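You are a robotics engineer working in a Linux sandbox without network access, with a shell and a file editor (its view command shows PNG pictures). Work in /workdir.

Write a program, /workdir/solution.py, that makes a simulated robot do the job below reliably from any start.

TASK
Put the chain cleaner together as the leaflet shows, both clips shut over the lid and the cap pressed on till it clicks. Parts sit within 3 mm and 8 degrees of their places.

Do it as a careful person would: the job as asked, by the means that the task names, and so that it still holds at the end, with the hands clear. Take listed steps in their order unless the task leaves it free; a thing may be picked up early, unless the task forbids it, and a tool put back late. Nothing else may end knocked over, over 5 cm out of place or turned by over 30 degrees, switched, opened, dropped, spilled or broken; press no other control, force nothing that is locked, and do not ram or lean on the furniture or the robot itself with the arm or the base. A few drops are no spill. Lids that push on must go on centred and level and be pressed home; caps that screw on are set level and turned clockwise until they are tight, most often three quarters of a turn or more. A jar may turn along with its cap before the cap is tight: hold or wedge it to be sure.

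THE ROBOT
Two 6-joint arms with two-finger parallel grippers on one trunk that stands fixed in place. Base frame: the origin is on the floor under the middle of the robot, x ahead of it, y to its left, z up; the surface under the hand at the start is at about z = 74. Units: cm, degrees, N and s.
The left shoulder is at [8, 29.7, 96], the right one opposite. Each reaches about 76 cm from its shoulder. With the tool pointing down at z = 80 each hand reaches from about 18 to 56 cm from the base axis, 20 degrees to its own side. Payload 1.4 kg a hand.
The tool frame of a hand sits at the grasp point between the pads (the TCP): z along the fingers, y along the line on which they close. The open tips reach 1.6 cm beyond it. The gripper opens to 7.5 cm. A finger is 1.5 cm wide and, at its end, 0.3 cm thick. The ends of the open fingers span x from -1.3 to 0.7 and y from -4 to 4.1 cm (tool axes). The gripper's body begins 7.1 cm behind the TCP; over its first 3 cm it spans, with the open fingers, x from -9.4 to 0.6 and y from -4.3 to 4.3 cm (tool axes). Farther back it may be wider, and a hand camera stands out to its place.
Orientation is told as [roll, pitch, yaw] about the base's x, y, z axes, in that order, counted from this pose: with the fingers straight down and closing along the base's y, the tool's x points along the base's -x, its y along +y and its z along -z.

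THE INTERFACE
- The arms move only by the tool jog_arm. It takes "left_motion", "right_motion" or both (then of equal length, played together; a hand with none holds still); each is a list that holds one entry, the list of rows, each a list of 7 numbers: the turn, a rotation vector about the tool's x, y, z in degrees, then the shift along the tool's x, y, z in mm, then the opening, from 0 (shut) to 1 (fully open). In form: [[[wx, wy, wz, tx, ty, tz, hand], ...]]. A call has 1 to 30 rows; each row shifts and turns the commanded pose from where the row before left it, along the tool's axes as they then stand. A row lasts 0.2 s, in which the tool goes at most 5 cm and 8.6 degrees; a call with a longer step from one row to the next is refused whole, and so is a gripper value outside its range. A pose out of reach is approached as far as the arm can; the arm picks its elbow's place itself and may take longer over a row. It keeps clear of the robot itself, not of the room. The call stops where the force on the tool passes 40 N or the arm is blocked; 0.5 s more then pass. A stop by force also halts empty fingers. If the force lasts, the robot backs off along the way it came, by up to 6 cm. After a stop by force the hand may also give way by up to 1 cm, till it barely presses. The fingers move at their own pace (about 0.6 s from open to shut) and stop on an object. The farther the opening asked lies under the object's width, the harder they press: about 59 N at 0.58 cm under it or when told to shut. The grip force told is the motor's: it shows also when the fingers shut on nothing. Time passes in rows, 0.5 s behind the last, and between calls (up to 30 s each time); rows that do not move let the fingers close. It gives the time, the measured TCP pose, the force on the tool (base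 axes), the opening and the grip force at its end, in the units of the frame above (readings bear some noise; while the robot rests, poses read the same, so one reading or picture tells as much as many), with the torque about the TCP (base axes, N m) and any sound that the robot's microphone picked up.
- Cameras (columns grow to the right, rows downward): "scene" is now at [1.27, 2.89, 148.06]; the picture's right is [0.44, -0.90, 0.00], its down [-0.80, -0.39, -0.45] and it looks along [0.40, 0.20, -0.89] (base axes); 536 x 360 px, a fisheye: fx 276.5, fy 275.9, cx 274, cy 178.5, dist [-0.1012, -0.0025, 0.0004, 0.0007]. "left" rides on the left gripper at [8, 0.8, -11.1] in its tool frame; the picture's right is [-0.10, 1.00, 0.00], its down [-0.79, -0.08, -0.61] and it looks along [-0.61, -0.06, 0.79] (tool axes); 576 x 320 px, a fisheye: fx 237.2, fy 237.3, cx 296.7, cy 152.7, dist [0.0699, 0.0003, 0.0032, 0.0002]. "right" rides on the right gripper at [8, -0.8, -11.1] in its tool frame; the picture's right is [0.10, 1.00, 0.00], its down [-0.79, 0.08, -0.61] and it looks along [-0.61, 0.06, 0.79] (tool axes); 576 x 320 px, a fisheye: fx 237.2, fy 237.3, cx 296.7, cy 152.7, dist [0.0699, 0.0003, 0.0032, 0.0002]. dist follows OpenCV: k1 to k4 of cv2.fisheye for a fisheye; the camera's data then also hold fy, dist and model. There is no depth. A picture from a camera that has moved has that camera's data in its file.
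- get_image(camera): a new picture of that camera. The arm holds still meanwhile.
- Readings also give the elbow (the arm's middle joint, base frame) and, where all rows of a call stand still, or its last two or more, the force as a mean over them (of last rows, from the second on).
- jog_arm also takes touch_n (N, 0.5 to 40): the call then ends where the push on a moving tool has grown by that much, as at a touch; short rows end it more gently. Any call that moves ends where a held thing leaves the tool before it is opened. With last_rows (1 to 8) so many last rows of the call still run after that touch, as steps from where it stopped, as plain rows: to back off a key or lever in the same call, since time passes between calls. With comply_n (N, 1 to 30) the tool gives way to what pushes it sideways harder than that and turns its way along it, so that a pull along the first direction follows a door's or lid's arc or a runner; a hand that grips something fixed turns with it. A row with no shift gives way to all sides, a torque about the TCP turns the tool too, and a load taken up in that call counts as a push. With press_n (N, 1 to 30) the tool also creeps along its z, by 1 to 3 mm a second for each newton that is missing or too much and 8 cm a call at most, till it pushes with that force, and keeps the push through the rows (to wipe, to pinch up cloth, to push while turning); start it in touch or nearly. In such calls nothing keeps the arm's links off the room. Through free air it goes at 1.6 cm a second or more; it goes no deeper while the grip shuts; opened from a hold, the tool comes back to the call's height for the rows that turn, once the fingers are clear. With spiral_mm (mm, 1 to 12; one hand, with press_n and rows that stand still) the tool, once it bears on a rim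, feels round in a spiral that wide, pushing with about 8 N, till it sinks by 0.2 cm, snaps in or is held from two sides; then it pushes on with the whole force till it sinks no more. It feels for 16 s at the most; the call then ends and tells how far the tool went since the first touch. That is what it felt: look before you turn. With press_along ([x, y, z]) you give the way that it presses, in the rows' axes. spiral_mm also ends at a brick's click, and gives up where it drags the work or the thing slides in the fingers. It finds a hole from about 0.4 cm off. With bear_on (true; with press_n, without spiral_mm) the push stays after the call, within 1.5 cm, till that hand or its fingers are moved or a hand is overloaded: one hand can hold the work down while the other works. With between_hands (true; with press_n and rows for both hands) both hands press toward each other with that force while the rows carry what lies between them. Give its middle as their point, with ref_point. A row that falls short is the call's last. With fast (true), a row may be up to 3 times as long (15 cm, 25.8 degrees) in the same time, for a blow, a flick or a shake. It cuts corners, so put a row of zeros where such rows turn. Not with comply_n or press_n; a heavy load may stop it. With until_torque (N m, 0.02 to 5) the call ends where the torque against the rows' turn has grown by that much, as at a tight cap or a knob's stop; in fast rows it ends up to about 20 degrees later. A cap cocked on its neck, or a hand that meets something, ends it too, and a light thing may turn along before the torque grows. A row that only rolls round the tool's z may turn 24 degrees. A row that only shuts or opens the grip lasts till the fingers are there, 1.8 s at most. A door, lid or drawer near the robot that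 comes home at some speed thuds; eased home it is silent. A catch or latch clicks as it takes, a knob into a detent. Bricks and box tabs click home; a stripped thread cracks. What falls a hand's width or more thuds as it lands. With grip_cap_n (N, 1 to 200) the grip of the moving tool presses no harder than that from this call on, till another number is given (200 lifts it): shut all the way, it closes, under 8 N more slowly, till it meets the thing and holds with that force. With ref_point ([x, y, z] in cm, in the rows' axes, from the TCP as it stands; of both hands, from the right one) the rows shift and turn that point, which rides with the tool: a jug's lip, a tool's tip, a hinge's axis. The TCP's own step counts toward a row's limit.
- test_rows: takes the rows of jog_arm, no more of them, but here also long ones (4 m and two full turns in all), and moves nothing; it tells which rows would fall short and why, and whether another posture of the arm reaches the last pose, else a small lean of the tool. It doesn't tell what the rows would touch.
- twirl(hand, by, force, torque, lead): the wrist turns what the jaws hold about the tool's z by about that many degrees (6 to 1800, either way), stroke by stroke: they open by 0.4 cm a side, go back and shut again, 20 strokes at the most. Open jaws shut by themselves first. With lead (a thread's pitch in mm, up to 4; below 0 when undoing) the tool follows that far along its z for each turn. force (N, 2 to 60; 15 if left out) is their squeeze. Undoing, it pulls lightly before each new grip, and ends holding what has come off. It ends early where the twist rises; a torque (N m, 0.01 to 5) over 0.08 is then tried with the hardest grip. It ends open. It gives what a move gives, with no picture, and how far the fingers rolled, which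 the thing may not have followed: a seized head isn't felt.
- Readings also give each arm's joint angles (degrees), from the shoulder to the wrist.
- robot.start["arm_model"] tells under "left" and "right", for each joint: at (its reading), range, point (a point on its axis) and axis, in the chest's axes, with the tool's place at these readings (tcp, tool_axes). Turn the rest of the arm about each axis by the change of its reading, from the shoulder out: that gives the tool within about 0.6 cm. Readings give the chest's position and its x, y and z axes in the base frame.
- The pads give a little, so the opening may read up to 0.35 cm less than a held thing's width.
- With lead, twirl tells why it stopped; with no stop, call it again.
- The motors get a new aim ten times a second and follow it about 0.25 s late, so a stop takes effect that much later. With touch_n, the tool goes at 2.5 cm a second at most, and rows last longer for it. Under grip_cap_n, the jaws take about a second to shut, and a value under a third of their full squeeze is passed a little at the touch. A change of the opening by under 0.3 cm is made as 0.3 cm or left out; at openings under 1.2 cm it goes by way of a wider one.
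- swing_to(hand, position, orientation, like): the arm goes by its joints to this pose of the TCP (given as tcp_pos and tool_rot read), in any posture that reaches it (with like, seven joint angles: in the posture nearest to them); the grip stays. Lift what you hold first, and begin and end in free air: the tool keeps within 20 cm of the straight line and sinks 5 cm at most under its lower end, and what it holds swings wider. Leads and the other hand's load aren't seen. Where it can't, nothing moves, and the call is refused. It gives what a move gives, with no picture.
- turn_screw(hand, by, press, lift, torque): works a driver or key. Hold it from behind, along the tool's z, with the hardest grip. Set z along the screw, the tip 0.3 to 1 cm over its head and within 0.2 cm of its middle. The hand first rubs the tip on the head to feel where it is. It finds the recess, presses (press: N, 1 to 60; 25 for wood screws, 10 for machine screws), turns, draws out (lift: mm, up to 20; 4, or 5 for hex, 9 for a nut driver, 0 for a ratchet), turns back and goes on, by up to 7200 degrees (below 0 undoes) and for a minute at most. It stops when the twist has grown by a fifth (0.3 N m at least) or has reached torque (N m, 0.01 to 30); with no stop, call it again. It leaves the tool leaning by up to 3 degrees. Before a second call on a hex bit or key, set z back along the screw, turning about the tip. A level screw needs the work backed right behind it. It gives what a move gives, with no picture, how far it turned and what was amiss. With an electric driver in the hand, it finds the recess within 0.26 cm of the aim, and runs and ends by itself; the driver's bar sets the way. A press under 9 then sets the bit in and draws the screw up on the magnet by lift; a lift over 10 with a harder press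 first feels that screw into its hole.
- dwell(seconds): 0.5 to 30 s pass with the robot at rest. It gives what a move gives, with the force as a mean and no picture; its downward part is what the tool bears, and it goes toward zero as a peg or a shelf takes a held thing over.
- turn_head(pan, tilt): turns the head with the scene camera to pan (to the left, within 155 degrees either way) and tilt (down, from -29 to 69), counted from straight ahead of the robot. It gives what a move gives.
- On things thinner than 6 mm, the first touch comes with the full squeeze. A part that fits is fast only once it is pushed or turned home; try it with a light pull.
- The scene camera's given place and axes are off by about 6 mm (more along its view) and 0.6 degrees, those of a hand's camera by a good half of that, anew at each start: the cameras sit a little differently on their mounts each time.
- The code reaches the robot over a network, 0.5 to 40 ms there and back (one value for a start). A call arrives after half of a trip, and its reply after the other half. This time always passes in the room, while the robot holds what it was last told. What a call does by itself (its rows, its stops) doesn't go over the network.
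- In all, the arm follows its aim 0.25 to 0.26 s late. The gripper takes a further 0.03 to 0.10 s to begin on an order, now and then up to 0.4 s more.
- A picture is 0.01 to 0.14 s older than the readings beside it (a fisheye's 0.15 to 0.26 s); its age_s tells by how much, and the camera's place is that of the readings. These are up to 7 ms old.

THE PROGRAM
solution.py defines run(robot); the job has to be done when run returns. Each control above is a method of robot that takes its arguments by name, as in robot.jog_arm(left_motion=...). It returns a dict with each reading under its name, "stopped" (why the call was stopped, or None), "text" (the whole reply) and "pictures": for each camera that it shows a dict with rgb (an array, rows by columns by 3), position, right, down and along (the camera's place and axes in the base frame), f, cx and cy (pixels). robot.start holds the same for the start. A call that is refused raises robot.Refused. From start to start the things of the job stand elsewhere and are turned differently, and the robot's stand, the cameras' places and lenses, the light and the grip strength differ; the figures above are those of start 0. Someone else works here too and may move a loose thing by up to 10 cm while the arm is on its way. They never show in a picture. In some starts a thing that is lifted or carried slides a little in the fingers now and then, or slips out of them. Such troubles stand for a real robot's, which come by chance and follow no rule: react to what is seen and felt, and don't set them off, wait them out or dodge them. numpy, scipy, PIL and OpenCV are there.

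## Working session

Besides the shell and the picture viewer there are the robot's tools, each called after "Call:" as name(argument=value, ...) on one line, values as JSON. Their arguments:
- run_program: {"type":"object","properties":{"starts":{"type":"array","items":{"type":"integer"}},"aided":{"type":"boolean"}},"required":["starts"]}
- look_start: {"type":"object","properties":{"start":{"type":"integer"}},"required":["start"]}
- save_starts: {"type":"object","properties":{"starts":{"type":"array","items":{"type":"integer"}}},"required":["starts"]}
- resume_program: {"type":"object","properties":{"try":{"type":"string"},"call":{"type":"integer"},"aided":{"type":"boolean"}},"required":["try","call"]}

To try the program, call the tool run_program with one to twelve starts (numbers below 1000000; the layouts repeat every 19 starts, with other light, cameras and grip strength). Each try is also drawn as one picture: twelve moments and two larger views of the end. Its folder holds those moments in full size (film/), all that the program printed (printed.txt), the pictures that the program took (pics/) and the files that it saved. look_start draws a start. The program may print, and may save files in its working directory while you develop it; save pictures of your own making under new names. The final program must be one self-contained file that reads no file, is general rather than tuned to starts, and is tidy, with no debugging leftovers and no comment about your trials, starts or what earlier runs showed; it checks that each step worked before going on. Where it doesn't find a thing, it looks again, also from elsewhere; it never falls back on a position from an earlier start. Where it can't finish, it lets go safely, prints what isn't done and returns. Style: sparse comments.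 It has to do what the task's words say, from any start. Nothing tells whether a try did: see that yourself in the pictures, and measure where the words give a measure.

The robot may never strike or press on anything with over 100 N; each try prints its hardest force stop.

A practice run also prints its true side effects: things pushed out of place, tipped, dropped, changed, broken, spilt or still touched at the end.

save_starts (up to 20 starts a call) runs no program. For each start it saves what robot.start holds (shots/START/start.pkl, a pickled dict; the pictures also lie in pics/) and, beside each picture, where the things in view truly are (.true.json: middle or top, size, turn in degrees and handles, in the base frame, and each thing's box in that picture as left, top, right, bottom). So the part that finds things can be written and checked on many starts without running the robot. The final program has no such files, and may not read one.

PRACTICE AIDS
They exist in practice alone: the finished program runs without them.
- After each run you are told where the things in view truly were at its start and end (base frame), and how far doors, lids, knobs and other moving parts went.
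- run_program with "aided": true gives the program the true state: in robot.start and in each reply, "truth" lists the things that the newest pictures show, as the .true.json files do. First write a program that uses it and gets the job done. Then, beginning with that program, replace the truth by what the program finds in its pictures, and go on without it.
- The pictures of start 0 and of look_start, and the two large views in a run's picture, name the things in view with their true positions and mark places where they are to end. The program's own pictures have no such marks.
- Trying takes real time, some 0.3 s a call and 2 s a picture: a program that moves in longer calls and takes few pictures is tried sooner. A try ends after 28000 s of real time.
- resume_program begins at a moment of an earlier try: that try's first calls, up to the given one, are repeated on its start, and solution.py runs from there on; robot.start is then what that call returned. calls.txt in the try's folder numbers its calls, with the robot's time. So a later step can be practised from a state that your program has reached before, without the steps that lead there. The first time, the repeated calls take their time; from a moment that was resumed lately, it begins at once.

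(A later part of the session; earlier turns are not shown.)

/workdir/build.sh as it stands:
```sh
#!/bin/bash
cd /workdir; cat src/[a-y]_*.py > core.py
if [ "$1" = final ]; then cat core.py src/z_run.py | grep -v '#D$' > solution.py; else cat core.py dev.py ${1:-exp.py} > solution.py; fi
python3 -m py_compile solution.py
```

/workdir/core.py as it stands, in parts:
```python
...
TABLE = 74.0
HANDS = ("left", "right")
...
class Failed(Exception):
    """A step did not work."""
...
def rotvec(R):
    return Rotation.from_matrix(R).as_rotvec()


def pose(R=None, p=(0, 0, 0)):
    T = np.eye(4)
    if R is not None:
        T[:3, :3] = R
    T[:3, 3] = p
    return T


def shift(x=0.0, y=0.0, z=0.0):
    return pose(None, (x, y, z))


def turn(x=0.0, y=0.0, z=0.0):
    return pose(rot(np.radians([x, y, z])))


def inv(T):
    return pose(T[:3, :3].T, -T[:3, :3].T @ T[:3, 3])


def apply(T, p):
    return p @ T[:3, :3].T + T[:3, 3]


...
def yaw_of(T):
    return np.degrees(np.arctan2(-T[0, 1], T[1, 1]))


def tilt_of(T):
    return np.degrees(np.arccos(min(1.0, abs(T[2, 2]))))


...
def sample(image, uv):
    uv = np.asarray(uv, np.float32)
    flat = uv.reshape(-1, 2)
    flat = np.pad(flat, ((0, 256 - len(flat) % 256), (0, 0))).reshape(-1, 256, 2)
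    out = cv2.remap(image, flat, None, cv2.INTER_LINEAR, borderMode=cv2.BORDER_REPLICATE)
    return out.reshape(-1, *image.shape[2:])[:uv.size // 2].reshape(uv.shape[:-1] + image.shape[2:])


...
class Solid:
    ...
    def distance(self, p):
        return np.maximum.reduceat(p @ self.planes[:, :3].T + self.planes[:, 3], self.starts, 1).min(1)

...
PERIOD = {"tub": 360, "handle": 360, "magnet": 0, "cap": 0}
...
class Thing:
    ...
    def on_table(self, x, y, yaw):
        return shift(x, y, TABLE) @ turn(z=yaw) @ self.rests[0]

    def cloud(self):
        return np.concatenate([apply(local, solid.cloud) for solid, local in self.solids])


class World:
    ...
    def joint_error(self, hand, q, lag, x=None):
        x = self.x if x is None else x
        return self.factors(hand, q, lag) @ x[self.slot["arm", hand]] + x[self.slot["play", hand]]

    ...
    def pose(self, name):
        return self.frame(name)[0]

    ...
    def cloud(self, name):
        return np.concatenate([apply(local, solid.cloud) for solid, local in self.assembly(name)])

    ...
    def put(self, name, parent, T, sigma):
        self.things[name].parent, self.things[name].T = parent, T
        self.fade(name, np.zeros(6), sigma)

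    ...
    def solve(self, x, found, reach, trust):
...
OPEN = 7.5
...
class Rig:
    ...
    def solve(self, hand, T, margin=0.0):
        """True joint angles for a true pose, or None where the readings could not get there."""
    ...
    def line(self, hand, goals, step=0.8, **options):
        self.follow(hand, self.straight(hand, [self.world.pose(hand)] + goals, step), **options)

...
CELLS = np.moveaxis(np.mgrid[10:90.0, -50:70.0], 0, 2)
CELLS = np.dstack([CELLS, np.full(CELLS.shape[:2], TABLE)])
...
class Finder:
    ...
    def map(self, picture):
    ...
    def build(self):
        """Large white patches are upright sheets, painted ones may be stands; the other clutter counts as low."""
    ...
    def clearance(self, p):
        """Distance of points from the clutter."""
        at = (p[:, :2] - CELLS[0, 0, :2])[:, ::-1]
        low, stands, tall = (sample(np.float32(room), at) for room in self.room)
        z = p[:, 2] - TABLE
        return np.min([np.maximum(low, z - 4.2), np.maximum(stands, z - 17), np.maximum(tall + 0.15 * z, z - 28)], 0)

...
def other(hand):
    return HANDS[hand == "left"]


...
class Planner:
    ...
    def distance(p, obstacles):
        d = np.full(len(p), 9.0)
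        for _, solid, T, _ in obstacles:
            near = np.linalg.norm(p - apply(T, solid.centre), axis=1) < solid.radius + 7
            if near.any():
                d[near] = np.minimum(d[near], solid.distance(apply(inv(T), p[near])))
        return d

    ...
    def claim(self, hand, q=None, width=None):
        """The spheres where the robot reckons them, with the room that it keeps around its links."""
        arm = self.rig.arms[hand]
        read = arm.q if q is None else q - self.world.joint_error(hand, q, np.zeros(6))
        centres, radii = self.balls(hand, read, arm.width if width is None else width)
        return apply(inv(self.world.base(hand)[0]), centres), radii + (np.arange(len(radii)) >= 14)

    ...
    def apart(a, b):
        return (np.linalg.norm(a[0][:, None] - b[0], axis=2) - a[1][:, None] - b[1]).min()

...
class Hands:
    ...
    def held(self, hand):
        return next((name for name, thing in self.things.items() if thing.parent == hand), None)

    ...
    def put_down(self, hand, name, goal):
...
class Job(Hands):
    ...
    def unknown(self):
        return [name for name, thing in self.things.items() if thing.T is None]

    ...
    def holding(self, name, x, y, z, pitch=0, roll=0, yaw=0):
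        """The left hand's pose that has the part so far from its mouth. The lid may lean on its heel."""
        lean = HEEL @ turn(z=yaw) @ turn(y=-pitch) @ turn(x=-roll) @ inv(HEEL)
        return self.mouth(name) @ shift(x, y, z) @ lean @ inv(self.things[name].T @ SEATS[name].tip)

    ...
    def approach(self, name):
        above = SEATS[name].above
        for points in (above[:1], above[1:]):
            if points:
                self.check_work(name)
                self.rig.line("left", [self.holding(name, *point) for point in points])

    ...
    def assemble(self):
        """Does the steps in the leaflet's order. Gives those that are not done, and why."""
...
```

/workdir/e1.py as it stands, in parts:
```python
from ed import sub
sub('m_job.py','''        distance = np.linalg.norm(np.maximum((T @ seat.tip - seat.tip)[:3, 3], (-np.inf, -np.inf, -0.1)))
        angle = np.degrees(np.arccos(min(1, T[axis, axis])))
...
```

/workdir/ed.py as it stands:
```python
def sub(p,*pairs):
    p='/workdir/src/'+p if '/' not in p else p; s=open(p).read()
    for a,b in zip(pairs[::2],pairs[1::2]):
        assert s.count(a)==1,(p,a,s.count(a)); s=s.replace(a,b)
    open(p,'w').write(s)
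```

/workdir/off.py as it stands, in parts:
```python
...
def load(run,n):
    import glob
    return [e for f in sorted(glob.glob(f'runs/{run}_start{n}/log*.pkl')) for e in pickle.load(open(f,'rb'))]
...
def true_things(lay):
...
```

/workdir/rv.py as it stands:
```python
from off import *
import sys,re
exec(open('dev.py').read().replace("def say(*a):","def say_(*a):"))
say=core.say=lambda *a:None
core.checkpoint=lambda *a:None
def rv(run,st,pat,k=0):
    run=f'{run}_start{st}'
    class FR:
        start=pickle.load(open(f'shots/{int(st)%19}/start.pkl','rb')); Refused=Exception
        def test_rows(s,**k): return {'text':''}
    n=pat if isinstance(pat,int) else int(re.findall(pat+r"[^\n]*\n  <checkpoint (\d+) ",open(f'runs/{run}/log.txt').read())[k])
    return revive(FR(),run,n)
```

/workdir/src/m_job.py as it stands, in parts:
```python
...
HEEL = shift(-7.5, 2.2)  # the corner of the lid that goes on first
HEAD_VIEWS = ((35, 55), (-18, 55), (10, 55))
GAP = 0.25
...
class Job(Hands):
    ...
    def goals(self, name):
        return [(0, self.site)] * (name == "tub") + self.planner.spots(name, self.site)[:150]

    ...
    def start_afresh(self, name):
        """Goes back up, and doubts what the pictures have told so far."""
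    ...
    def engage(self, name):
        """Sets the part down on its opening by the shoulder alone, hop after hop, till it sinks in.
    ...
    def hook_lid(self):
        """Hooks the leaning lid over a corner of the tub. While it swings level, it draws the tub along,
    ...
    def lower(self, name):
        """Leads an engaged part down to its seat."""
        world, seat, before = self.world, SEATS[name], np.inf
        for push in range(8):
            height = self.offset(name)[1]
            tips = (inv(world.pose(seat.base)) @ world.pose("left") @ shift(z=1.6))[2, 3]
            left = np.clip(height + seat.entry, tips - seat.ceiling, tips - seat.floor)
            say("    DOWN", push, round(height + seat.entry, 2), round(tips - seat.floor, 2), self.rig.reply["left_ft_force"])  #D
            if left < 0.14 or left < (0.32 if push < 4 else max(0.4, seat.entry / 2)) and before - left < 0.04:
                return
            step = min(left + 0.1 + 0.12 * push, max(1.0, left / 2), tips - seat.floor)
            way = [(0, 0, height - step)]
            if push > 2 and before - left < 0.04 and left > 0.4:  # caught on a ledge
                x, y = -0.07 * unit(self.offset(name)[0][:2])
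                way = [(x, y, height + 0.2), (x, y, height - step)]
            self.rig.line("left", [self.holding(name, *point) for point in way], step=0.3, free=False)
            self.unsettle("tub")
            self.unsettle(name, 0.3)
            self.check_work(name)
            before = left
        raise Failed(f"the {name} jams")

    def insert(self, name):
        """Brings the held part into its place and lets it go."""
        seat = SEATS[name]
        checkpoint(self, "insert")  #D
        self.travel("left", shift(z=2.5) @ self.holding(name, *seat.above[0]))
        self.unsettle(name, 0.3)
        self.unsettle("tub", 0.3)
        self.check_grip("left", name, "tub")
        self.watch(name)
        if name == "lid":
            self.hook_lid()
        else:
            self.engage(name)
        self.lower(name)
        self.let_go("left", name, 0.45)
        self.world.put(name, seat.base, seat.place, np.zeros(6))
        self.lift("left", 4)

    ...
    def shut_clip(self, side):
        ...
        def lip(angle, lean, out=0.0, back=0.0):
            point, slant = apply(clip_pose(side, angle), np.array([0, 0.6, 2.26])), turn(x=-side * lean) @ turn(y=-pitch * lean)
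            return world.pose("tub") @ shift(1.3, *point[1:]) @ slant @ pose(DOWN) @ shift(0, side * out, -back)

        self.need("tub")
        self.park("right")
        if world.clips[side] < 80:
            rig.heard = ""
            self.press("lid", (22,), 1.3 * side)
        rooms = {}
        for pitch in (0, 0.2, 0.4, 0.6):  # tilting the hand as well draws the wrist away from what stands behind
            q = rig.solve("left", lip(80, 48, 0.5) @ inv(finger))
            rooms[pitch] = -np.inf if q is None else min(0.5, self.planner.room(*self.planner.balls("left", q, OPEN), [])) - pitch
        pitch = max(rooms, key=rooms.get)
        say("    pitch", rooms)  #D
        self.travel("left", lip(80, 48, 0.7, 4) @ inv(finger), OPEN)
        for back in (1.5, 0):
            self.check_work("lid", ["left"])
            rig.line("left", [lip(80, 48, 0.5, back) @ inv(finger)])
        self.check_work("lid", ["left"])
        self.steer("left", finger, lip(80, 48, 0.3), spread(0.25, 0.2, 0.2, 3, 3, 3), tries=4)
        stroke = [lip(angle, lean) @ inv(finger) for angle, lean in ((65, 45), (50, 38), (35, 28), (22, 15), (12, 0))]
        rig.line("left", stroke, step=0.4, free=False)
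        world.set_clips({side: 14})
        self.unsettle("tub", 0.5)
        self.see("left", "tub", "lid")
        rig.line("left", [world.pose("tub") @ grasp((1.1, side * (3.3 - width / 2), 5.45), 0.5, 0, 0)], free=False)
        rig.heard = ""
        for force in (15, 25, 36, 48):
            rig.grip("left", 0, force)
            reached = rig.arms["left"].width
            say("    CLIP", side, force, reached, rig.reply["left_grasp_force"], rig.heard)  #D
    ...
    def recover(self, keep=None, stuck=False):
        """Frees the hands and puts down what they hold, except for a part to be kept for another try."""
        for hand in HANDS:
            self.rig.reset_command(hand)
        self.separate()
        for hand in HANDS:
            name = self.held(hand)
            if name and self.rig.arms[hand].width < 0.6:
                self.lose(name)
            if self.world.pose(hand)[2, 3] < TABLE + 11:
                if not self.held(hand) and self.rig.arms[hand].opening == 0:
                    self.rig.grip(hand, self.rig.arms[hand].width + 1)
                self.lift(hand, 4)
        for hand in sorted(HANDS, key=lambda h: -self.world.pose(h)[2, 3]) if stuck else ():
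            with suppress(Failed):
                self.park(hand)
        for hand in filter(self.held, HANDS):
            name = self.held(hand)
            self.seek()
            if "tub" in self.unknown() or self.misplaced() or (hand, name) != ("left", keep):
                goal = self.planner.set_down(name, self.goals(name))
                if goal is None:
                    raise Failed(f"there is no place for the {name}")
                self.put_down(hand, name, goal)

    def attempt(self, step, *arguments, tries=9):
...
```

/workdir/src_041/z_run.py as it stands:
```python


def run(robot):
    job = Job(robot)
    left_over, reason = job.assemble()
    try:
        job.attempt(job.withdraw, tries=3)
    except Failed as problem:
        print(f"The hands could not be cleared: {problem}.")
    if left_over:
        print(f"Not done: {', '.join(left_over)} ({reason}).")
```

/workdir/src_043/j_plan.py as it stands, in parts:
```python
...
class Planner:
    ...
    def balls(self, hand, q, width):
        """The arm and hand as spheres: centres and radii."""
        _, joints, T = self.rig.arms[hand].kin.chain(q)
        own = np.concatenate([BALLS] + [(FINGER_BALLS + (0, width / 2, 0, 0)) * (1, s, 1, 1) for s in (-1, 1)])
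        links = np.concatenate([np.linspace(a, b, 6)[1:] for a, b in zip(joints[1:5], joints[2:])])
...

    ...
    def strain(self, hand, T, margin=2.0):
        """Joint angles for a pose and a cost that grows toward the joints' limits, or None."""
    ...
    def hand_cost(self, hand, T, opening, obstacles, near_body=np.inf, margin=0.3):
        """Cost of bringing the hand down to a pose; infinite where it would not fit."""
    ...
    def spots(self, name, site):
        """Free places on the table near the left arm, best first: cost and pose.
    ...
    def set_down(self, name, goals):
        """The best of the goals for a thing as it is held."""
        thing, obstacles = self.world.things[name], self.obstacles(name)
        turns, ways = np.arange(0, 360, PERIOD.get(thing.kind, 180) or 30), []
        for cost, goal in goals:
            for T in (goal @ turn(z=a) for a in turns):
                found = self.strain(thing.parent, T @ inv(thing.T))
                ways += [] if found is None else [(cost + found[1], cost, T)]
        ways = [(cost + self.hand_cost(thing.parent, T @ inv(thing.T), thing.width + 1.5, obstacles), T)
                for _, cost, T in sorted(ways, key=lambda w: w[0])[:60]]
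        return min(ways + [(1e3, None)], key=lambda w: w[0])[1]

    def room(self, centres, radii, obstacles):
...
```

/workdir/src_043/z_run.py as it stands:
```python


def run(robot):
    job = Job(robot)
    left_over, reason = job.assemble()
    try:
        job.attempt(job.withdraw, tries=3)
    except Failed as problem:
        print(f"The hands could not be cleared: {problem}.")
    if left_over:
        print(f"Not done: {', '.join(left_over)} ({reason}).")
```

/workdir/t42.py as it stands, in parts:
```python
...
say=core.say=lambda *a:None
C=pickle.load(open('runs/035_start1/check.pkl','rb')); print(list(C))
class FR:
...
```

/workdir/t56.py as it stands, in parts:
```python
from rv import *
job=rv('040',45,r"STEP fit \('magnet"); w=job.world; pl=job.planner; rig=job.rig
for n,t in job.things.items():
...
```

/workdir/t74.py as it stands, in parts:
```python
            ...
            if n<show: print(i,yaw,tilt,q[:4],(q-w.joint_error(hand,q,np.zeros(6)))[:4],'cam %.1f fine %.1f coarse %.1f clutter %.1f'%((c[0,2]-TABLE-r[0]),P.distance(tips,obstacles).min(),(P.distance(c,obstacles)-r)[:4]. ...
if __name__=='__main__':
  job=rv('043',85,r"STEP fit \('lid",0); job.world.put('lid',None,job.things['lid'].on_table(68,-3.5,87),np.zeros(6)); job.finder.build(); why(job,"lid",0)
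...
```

```bash
cd /workdir && python3 - <<'E'
from ed import sub
sub('m_job.py',
'self.planner.spots(name, self.site)[:150]','self.planner.spots(name, self.site)',
'''"""Leads an engaged part down to its seat."""''','''"""Leads an engaged part down to its seat. Gives False if it proves to stand on the rim after all."""''',
'''            if left < 0.14 or left < (0.32 if push < 4 else max(0.4, seat.entry / 2)) and before - left < 0.04:
                return
''','''            stalled = before - left < 0.04
            if left < 0.14 or stalled and left < (0.32 if push < 4 else max(0.4, seat.entry / 2)):
                return True
            if push and left > 1 and height > -0.45:
                return False
''',
'if push > 2 and before - left < 0.04 and left > 0.4:','if push > 2 and stalled and left > 0.4:',
'''        if name == "lid":
            self.hook_lid()
        else:
            self.engage(name)
        self.lower(name)
''','''        for _ in range(3):
            if name == "lid":
                self.hook_lid()
            else:
                self.engage(name)
            if self.lower(name):
                break
            self.start_afresh(name)
        else:
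            raise Failed(f"the {name} stays on the rim")
''',
'''        rooms = {}
        for pitch in (0, 0.2, 0.4, 0.6):  # tilting the hand as well draws the wrist away from what stands behind
            q = rig.solve("left", lip(80, 48, 0.5) @ inv(finger))
            rooms[pitch] = -np.inf if q is None else min(0.5, self.planner.room(*self.planner.balls("left", q, OPEN), [])) - pitch
''','''        rooms = {}
        for pitch in (0, 0.2, 0.4, 0.6):  # tilting the hand as well draws the wrist away from what stands behind
            joints = [rig.solve("left", lip(*at) @ inv(finger), 5) for at in ((80, 48, 0.5), (80, 48, 0.7, 4), *CLIP_STROKE)]
            room = 0 if joints[0] is None else self.planner.room(*self.planner.balls("left", joints[0], OPEN), [])
            rooms[pitch] = min(0.5, room) - pitch - 10 * sum(q is None for q in joints)
''',
'''        stroke = [lip(angle, lean) @ inv(finger) for angle, lean in ((65, 45), (50, 38), (35, 28), (22, 15), (12, 0))]
        rig.line("left", stroke, step=0.4, free=False)
''','''        rig.line("left", [lip(*at) @ inv(finger) for at in CLIP_STROKE], step=0.4, free=False)
''',
'''HEAD_VIEWS =''','''CLIP_STROKE = ((65, 45), (50, 38), (35, 28), (22, 15), (12, 0))  # the clip's angle and the hand's lean
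HEAD_VIEWS =''')
sub('j_plan.py',
'''        """The best of the goals for a thing as it is held."""
        thing, obstacles = self.world.things[name], self.obstacles(name)
        turns, ways = np.arange(0, 360, PERIOD.get(thing.kind, 180) or 30), []
        for cost, goal in goals:
            for T in (goal @ turn(z=a) for a in turns):
                found = self.strain(thing.parent, T @ inv(thing.T))
                ways += [] if found is None else [(cost + found[1], cost, T)]
        ways = [(cost + self.hand_cost(thing.parent, T @ inv(thing.T), thing.width + 1.5, obstacles), T)
                for _, cost, T in sorted(ways, key=lambda w: w[0])[:60]]
        return min(ways + [(1e3, None)], key=lambda w: w[0])[1]
''','''        """The best of the goals for a thing as it is held. If it has swung too far, it is laid down askew."""
        thing, obstacles = self.world.things[name], self.obstacles(name)
        turns = np.arange(0, 360, PERIOD.get(thing.kind, 180) or 30)
        for grip in (thing.T, thing.gripped):
            ways, askew = [], inv(grip) @ thing.T
            rise = shift(z=-apply(thing.rests[0] @ askew, thing.cloud())[:, 2].min())
            for cost, goal in goals:
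                for T in (rise @ goal @ turn(z=a) @ askew for a in turns):
                    found = self.strain(thing.parent, T @ inv(thing.T))
                    ways += [] if found is None else [(cost + found[1], cost, T)]
            ways = [(cost + self.hand_cost(thing.parent, T @ inv(thing.T), thing.width + 1.5, obstacles), T)
                    for _, cost, T in sorted(ways, key=lambda w: w[0])[:60]]
            cost, T = min(ways, key=lambda w: w[0], default=(np.inf, None))
            if cost < np.inf:
                return T
        raise Failed(f"there is no place for the {name}")
''')
sub('m_job.py','''                goal = self.planner.set_down(name, self.goals(name))
                if goal is None:
                    raise Failed(f"there is no place for the {name}")
                self.put_down(hand, name, goal)
''','''                self.put_down(hand, name, self.planner.set_down(name, self.goals(name)))
''')
E
./build.sh; export OMP_NUM_THREADS=1 OPENBLAS_NUM_THREADS=1; cat > t80.py <<'E'
from t74 import *
import time
job=rv('045',92,r"FAILED there is no place",0); th=job.things['sponge']; print(np.degrees(rotvec((inv(th.gripped)@th.T)[:3,:3])))
t=time.time(); G=job.planner.set_down('sponge',job.goals('sponge')); H=G@inv(th.T); print(G[:3,3],H[:3,3],tilt_of(H),time.time()-t)
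L=pickle.load(open('lay.pkl','rb'))
for k in range(19):
    s=[t for t in L[k] if 'twenty-one' in t['name']]
    tr=true_things(L[k])
    if not s: print(k,'no frame'); continue
    F=shift(*s[0]['centre'][:2])@turn(z=s[0]['yaw']+107)
    p=np.array([apply(inv(F),t[0]) for t in tr.values()]); b=np.array([t[0][:2] for t in tr.values()])
    print(k,len(tr),s[0]['centre'][:2],s[0]['yaw']+107,p.min(0)[:2],p.max(0)[:2],np.minimum(np.linalg.norm(b-(6,30),axis=1),np.linalg.norm(b-(6,-30),axis=1)).max().round(1),apply(inv(F),tr['tub'][0])[:2])
E
python3 t80.py
```

```text
[-0.3 75.9  0.5]
[30.3 -1.9 74.9] [34.2 -4.1 76. ] 0.27914234453708997 2.0523464679718018
0 no frame
1 no frame
2 no frame
3 no frame
4 no frame
5 no frame
6 no frame
7 no frame
8 no frame
9 9 [33.9, -24.6] 0.0 [5.1 6.6] [35.8 54.5] 68.5 [15.7 37.3]
10 no frame
11 no frame
12 9 [23.9, -39.6] 0.0 [ 5.6 11.9] [32.1 54.6] 58.3 [24.  34.5]
13 no frame
14 no frame
15 8 [33.9, -24.6] 0.0 [ 9.3 14.7] [35.7 56.9] 65.3 [17.6 32.3]
16 no frame
17 no frame
18 no frame
```

```bash
cd /workdir && sed -n 110,150p src/g_world.py; grep -n "def picture" -A22 src/g_world.py
```

```text
            name = self.things[name].parent
        return name

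    def assembly(self, name):
        """The solids of a thing and of all that is fitted to it, with their poses in its frame."""
        fitted = [(child, thing) for child, thing in self.things.items() if thing.parent == name]
        return self.things[name].solids + [(solid, thing.T @ T) for child, thing in fitted for solid, T in self.assembly(child)]

    def cloud(self, name):
        return np.concatenate([apply(local, solid.cloud) for solid, local in self.assembly(name)])

    def camera(self, picture, x=None):
        x = self.x if x is None else x
        name = picture.camera
        T, J = self.frame(None if name == "scene" else name, x)
        T = T @ (picture.given if name == "scene" else self.mounts[name]) @ twist(x[self.slot["mount", name]])
        J[:, self.slot["mount", name]] = adjoint(T)
        picture.lens = x[self.slot["lens", name]]
        return T, J

    def picture(self, camera, data):
        picture = Picture(data, self.wood.get(camera))
        picture.camera, self.latest[camera] = camera, picture
        if picture.wood is not None:
            self.wood.setdefault(camera, picture.wood)
        if camera in HANDS and camera not in self.mounts:
            self.mounts[camera] = inv(self.arms[camera].kin.forward(self.arms[camera].q)) @ picture.given
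        if camera in HANDS and camera not in self.calibrated and self.arms[camera].width > 3:
            self.calibrate(picture)
        return picture

    def fade(self, key, keep, sigma):
        s = self.slot[key]
        self.x[s] *= keep
        self.P[s] *= keep[:, None]
        self.P[:, s] *= keep
        self.P[s, s] += np.diag(sigma ** 2)

    def arm_moved(self, hand, travel, steered):
        keep = np.exp(-0.07 * np.minimum(steered, 1) - travel / 15)
        self.fade(("play", hand), keep, PLAY * np.sqrt(1 - keep ** 2))
130:    def picture(self, camera, data):
131-        picture = Picture(data, self.wood.get(camera))
132-        picture.camera, self.latest[camera] = camera, picture
133-        if picture.wood is not None:
134-            self.wood.setdefault(camera, picture.wood)
135-        if camera in HANDS and camera not in self.mounts:
136-            self.mounts[camera] = inv(self.arms[camera].kin.forward(self.arms[camera].q)) @ picture.given
137-        if camera in HANDS and camera not in self.calibrated and self.arms[camera].width > 3:
138-            self.calibrate(picture)
139-        return picture
140-
141-    def fade(self, key, keep, sigma):
142-        s = self.slot[key]
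143-        self.x[s] *= keep
144-        self.P[s] *= keep[:, None]
145-        self.P[:, s] *= keep
146-        self.P[s, s] += np.diag(sigma ** 2)
147-
148-    def arm_moved(self, hand, travel, steered):
149-        keep = np.exp(-0.07 * np.minimum(steered, 1) - travel / 15)
150-        self.fade(("play", hand), keep, PLAY * np.sqrt(1 - keep ** 2))
151-
152-    def loosen(self, name, sigma, axes=np.eye(4)):
```

```bash
cd /workdir && cat > mock.py <<'E'
"""Planning-only mock: teleporting arms, perfect sight, random arrangements on recorded maps."""
from rv import *
import glob,time,traceback,types
np.set_printoptions(precision=1,suppress=True,linewidth=200)
core.report=lambda *a:None
RUNS=[d[5:].split('_start') for d in sorted(glob.glob('runs/04[35-9]_start*')) if glob.glob(d+'/check.pkl')][:24]
def make(seed,verbose=False):
    rng=np.random.default_rng(seed); run,st=RUNS[seed%len(RUNS)]
    job=rv(run,int(st),r"STEP fit \('magnet"); w,rig,P=job.world,job.rig,job.planner; job.finder.build()
    job.notes=notes=[]; job.base=(run,st); job.low=[9,None]; job.step=''
    def say(*a):
        s=' '.join(map(str,a))
        if verbose: print(s[:200])
        if a[0]=='STEP': job.step=str(a[2])
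        if 'FAILED' in s: notes.append(str(a[1]))
        if a[0]=='  move': job.moves+=1
    core.say=say; job.moves=0
    for n in w.things: w.things[n].T=w.things[n].parent=None; w.things[n].last=None
    def free(n,T,gap=2.0):
        p=apply(T,w.cloud(n)); r=min(np.linalg.norm(T[:2,3]-rig.arms[h].kin.foot) for h in HANDS)
        return job.finder.clearance(p*(1,1,0)).min()>gap and P.distance(p,P.obstacles(n)).min()>gap and 16<r<(58 if n=='tub' else 67) and p[:,0].min()>20
    for n in ['tub','lid','handle']+[n for n in w.things if n not in('tub','lid','handle')]:
        while True:
            T=w.things[n].on_table(rng.uniform(24,75),rng.uniform(*((2,34) if n=='tub' else (-18,48))),rng.uniform(0,360))
            if free(n,T): w.put(n,None,T,np.zeros(6)); break
    truth={}
    def follow(hand,path,opening=None,free=True,least=.1,**o):
        arm=rig.arms[hand]
        if opening is not None: arm.opening=arm.width=opening
        for q in path[::2]:
            c,r=P.balls(hand,q,arm.width); at=(c[:,:2]-CELLS[0,0,:2])[:,::-1]; z=c[:,2]-TABLE
            d=(np.maximum(sample(np.float32(job.finder.room[2]),at)+.15*z,z-28)-r).min()
            if d<job.low[0]: job.low=[round(float(d),1),job.step]
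        q=path[-1]+rng.normal(0,.03,6)
        for _ in range(3): arm.q=arm.aim=q-w.joint_error(hand,arm.q if _ else q,np.zeros(6))
    def grip(hand,opening,force=None):
        rig.arms[hand].opening=opening; rig.arms[hand].width=opening or job.pick.width; rig.heard+='snap'*(force==25)
    def hindrance(hand,path,opening):
        b=P.claim(other(hand)); return 'arm' if min(P.apart(P.claim(hand,q,opening),b) for q in path)<1 else None
    def bear(*a): rig.heard+='snap'
    rig.follow,rig.grip,rig.hindrance,rig.bear_down=follow,grip,hindrance,bear
    rig.reset_command=rig.turn_head=lambda *a:None
    take=job.take
    def take2(n,pick): job.pick=pick; take(n,pick)
    def see(hand,*names): job.picture=w.latest[hand]; return {n:True for n in names if w.things[n].T is not None}
    lose=job.lose
    def lose2(n): truth[n]=w.pose(n); lose(n)
    def search(*names):
        for n in names:
            if n in job.unknown(): w.put(n,None,shift(*rng.normal(0,.2,2))@truth[n]@turn(z=rng.normal(0,1.5)),np.zeros(6))
    def engage(n): job.approach(n); rig.line('left',[job.holding(n,0,0,-.3)])
    job.take,job.see,job.lose,job.search,job.engage,job.prepare=take2,see,lose2,search,engage,(lambda:None)
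    attempt=job.attempt; when=rng.integers(0,25); count=[0]; job.shoved=''
    def attempt2(step,*a,**k):
        count[0]+=1
        if count[0]==when:
            for _ in range(50):
                T=shift(*apply(turn(z=rng.uniform(0,360)),np.array([rng.uniform(4,10),0,0])))@w.pose('tub')@turn(z=rng.uniform(-20,20))
                if free('tub',T,.5): w.put('tub',None,T,np.zeros(6)); job.shoved=f'shoved before {a} to {T[:2,3]} {yaw_of(T):.0f}'; break
        return attempt(step,*a,**k)
    job.attempt=attempt2
    return job
def one(seed,verbose=False):
    t=time.time(); job=make(seed,verbose)
    try: left,reason=job.assemble(); job.attempt(job.withdraw,tries=3)
    except Exception: left,reason=['?'],traceback.format_exc()[-400:]
    print(seed,job.base,'OK' if not left else f'BAD {left[0]}: {reason}',dict(Counter(job.notes)),'moves',job.moves,'tall',job.low,job.shoved,round(time.time()-t),flush=True)
    return job
if __name__=='__main__':
    if sys.argv[1]=='-v': one(int(sys.argv[2]),True)
    else:
        for seed in eval(sys.argv[1]): one(seed)
E
export OMP_NUM_THREADS=1 OPENBLAS_NUM_THREADS=1; (timeout 500 python3 mock.py 'range(0,20,2)' > tmp/m0.txt 2>&1 &  timeout 500 python3 mock.py 'range(1,20,2)' > tmp/m1.txt 2>&1; wait); cat tmp/m0.txt tmp/m1.txt | cut -c1-260
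```

```text
0 ('043', '79') BAD back clip: a clip does not shut {'a clip does not shut': 9} moves 4 tall [7.3, "('magnet',)"] shoved before (1,) to [32.2 14.3] -31 65
2 ('043', '81') BAD back clip: a clip does not shut {'a clip does not shut': 9} moves 2 tall [3.4, "('sponge',)"]  57
4 ('043', '83') BAD back clip: a clip does not shut {'a clip does not shut': 9} moves 5 tall [0.1, '(1,)'] shoved before (1,) to [35.9 16.9] -4 69
6 ('043', '85') BAD back clip: a clip does not shut {'a clip does not shut': 9} moves 2 tall [9, None]  45
8 ('043', '87') BAD back clip: a clip does not shut {'a clip does not shut': 9} moves 1 tall [6.0, "('handle',)"]  48
10 ('043', '89') BAD back clip: a clip does not shut {'a clip does not shut': 9} moves 1 tall [5.9, "('magnet',)"]  45
12 ('045', '100') BAD back clip: a clip does not shut {'a clip does not shut': 9} moves 3 tall [4.0, "('magnet',)"]  51
14 ('045', '102') BAD back clip: a clip does not shut {'a clip does not shut': 9} moves 4 tall [1.2, '(1,)']  49
16 ('045', '92') BAD back clip: a clip does not shut {'a clip does not shut': 9} moves 3 tall [-1.8, '(1,)']  49
1 ('043', '80') BAD back clip: a clip does not shut {'a clip does not shut': 9} moves 4 tall [4.6, "('magnet',)"] shoved before ('sponge',) to [41.2 28.9] -25 74
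3 ('043', '82') BAD back clip: a clip does not shut {'a clip does not shut': 9} moves 3 tall [4.8, "('sponge',)"]  67
5 ('043', '84') BAD back clip: a clip does not shut {'a clip does not shut': 9} moves 2 tall [9, None]  52
7 ('043', '86') BAD back clip: a clip does not shut {'a clip does not shut': 9} moves 3 tall [4.5, "('magnet',)"]  49
9 ('043', '88') BAD back clip: a clip does not shut {'a clip does not shut': 9} moves 4 tall [5.4, "('sponge',)"] shoved before ('brush 1',) to [30.5 10.9] -33 57
11 ('043', '90') BAD back clip: a clip does not shut {'a clip does not shut': 9} moves 3 tall [3.7, "('handle',)"]  52
13 ('045', '101') BAD back clip: a clip does not shut {'a clip does not shut': 9} moves 5 tall [5.7, "('lid',)"]  62
15 ('045', '91') BAD back clip: a clip does not shut {'a clip does not shut': 9} moves 2 tall [4.8, "('magnet',)"]  40
```

```bash
cd /workdir && sed -i "s/force==25/force==15/" mock.py && export OMP_NUM_THREADS=1 OPENBLAS_NUM_THREADS=1; (nohup python3 mock.py 'range(0,80,2)' > tmp/m0.txt 2>&1 &) ; (nohup python3 mock.py 'range(1,80,2)' > tmp/m1.txt 2>&1 &); sleep 5; ./build.sh
```

```text
(no output)
```

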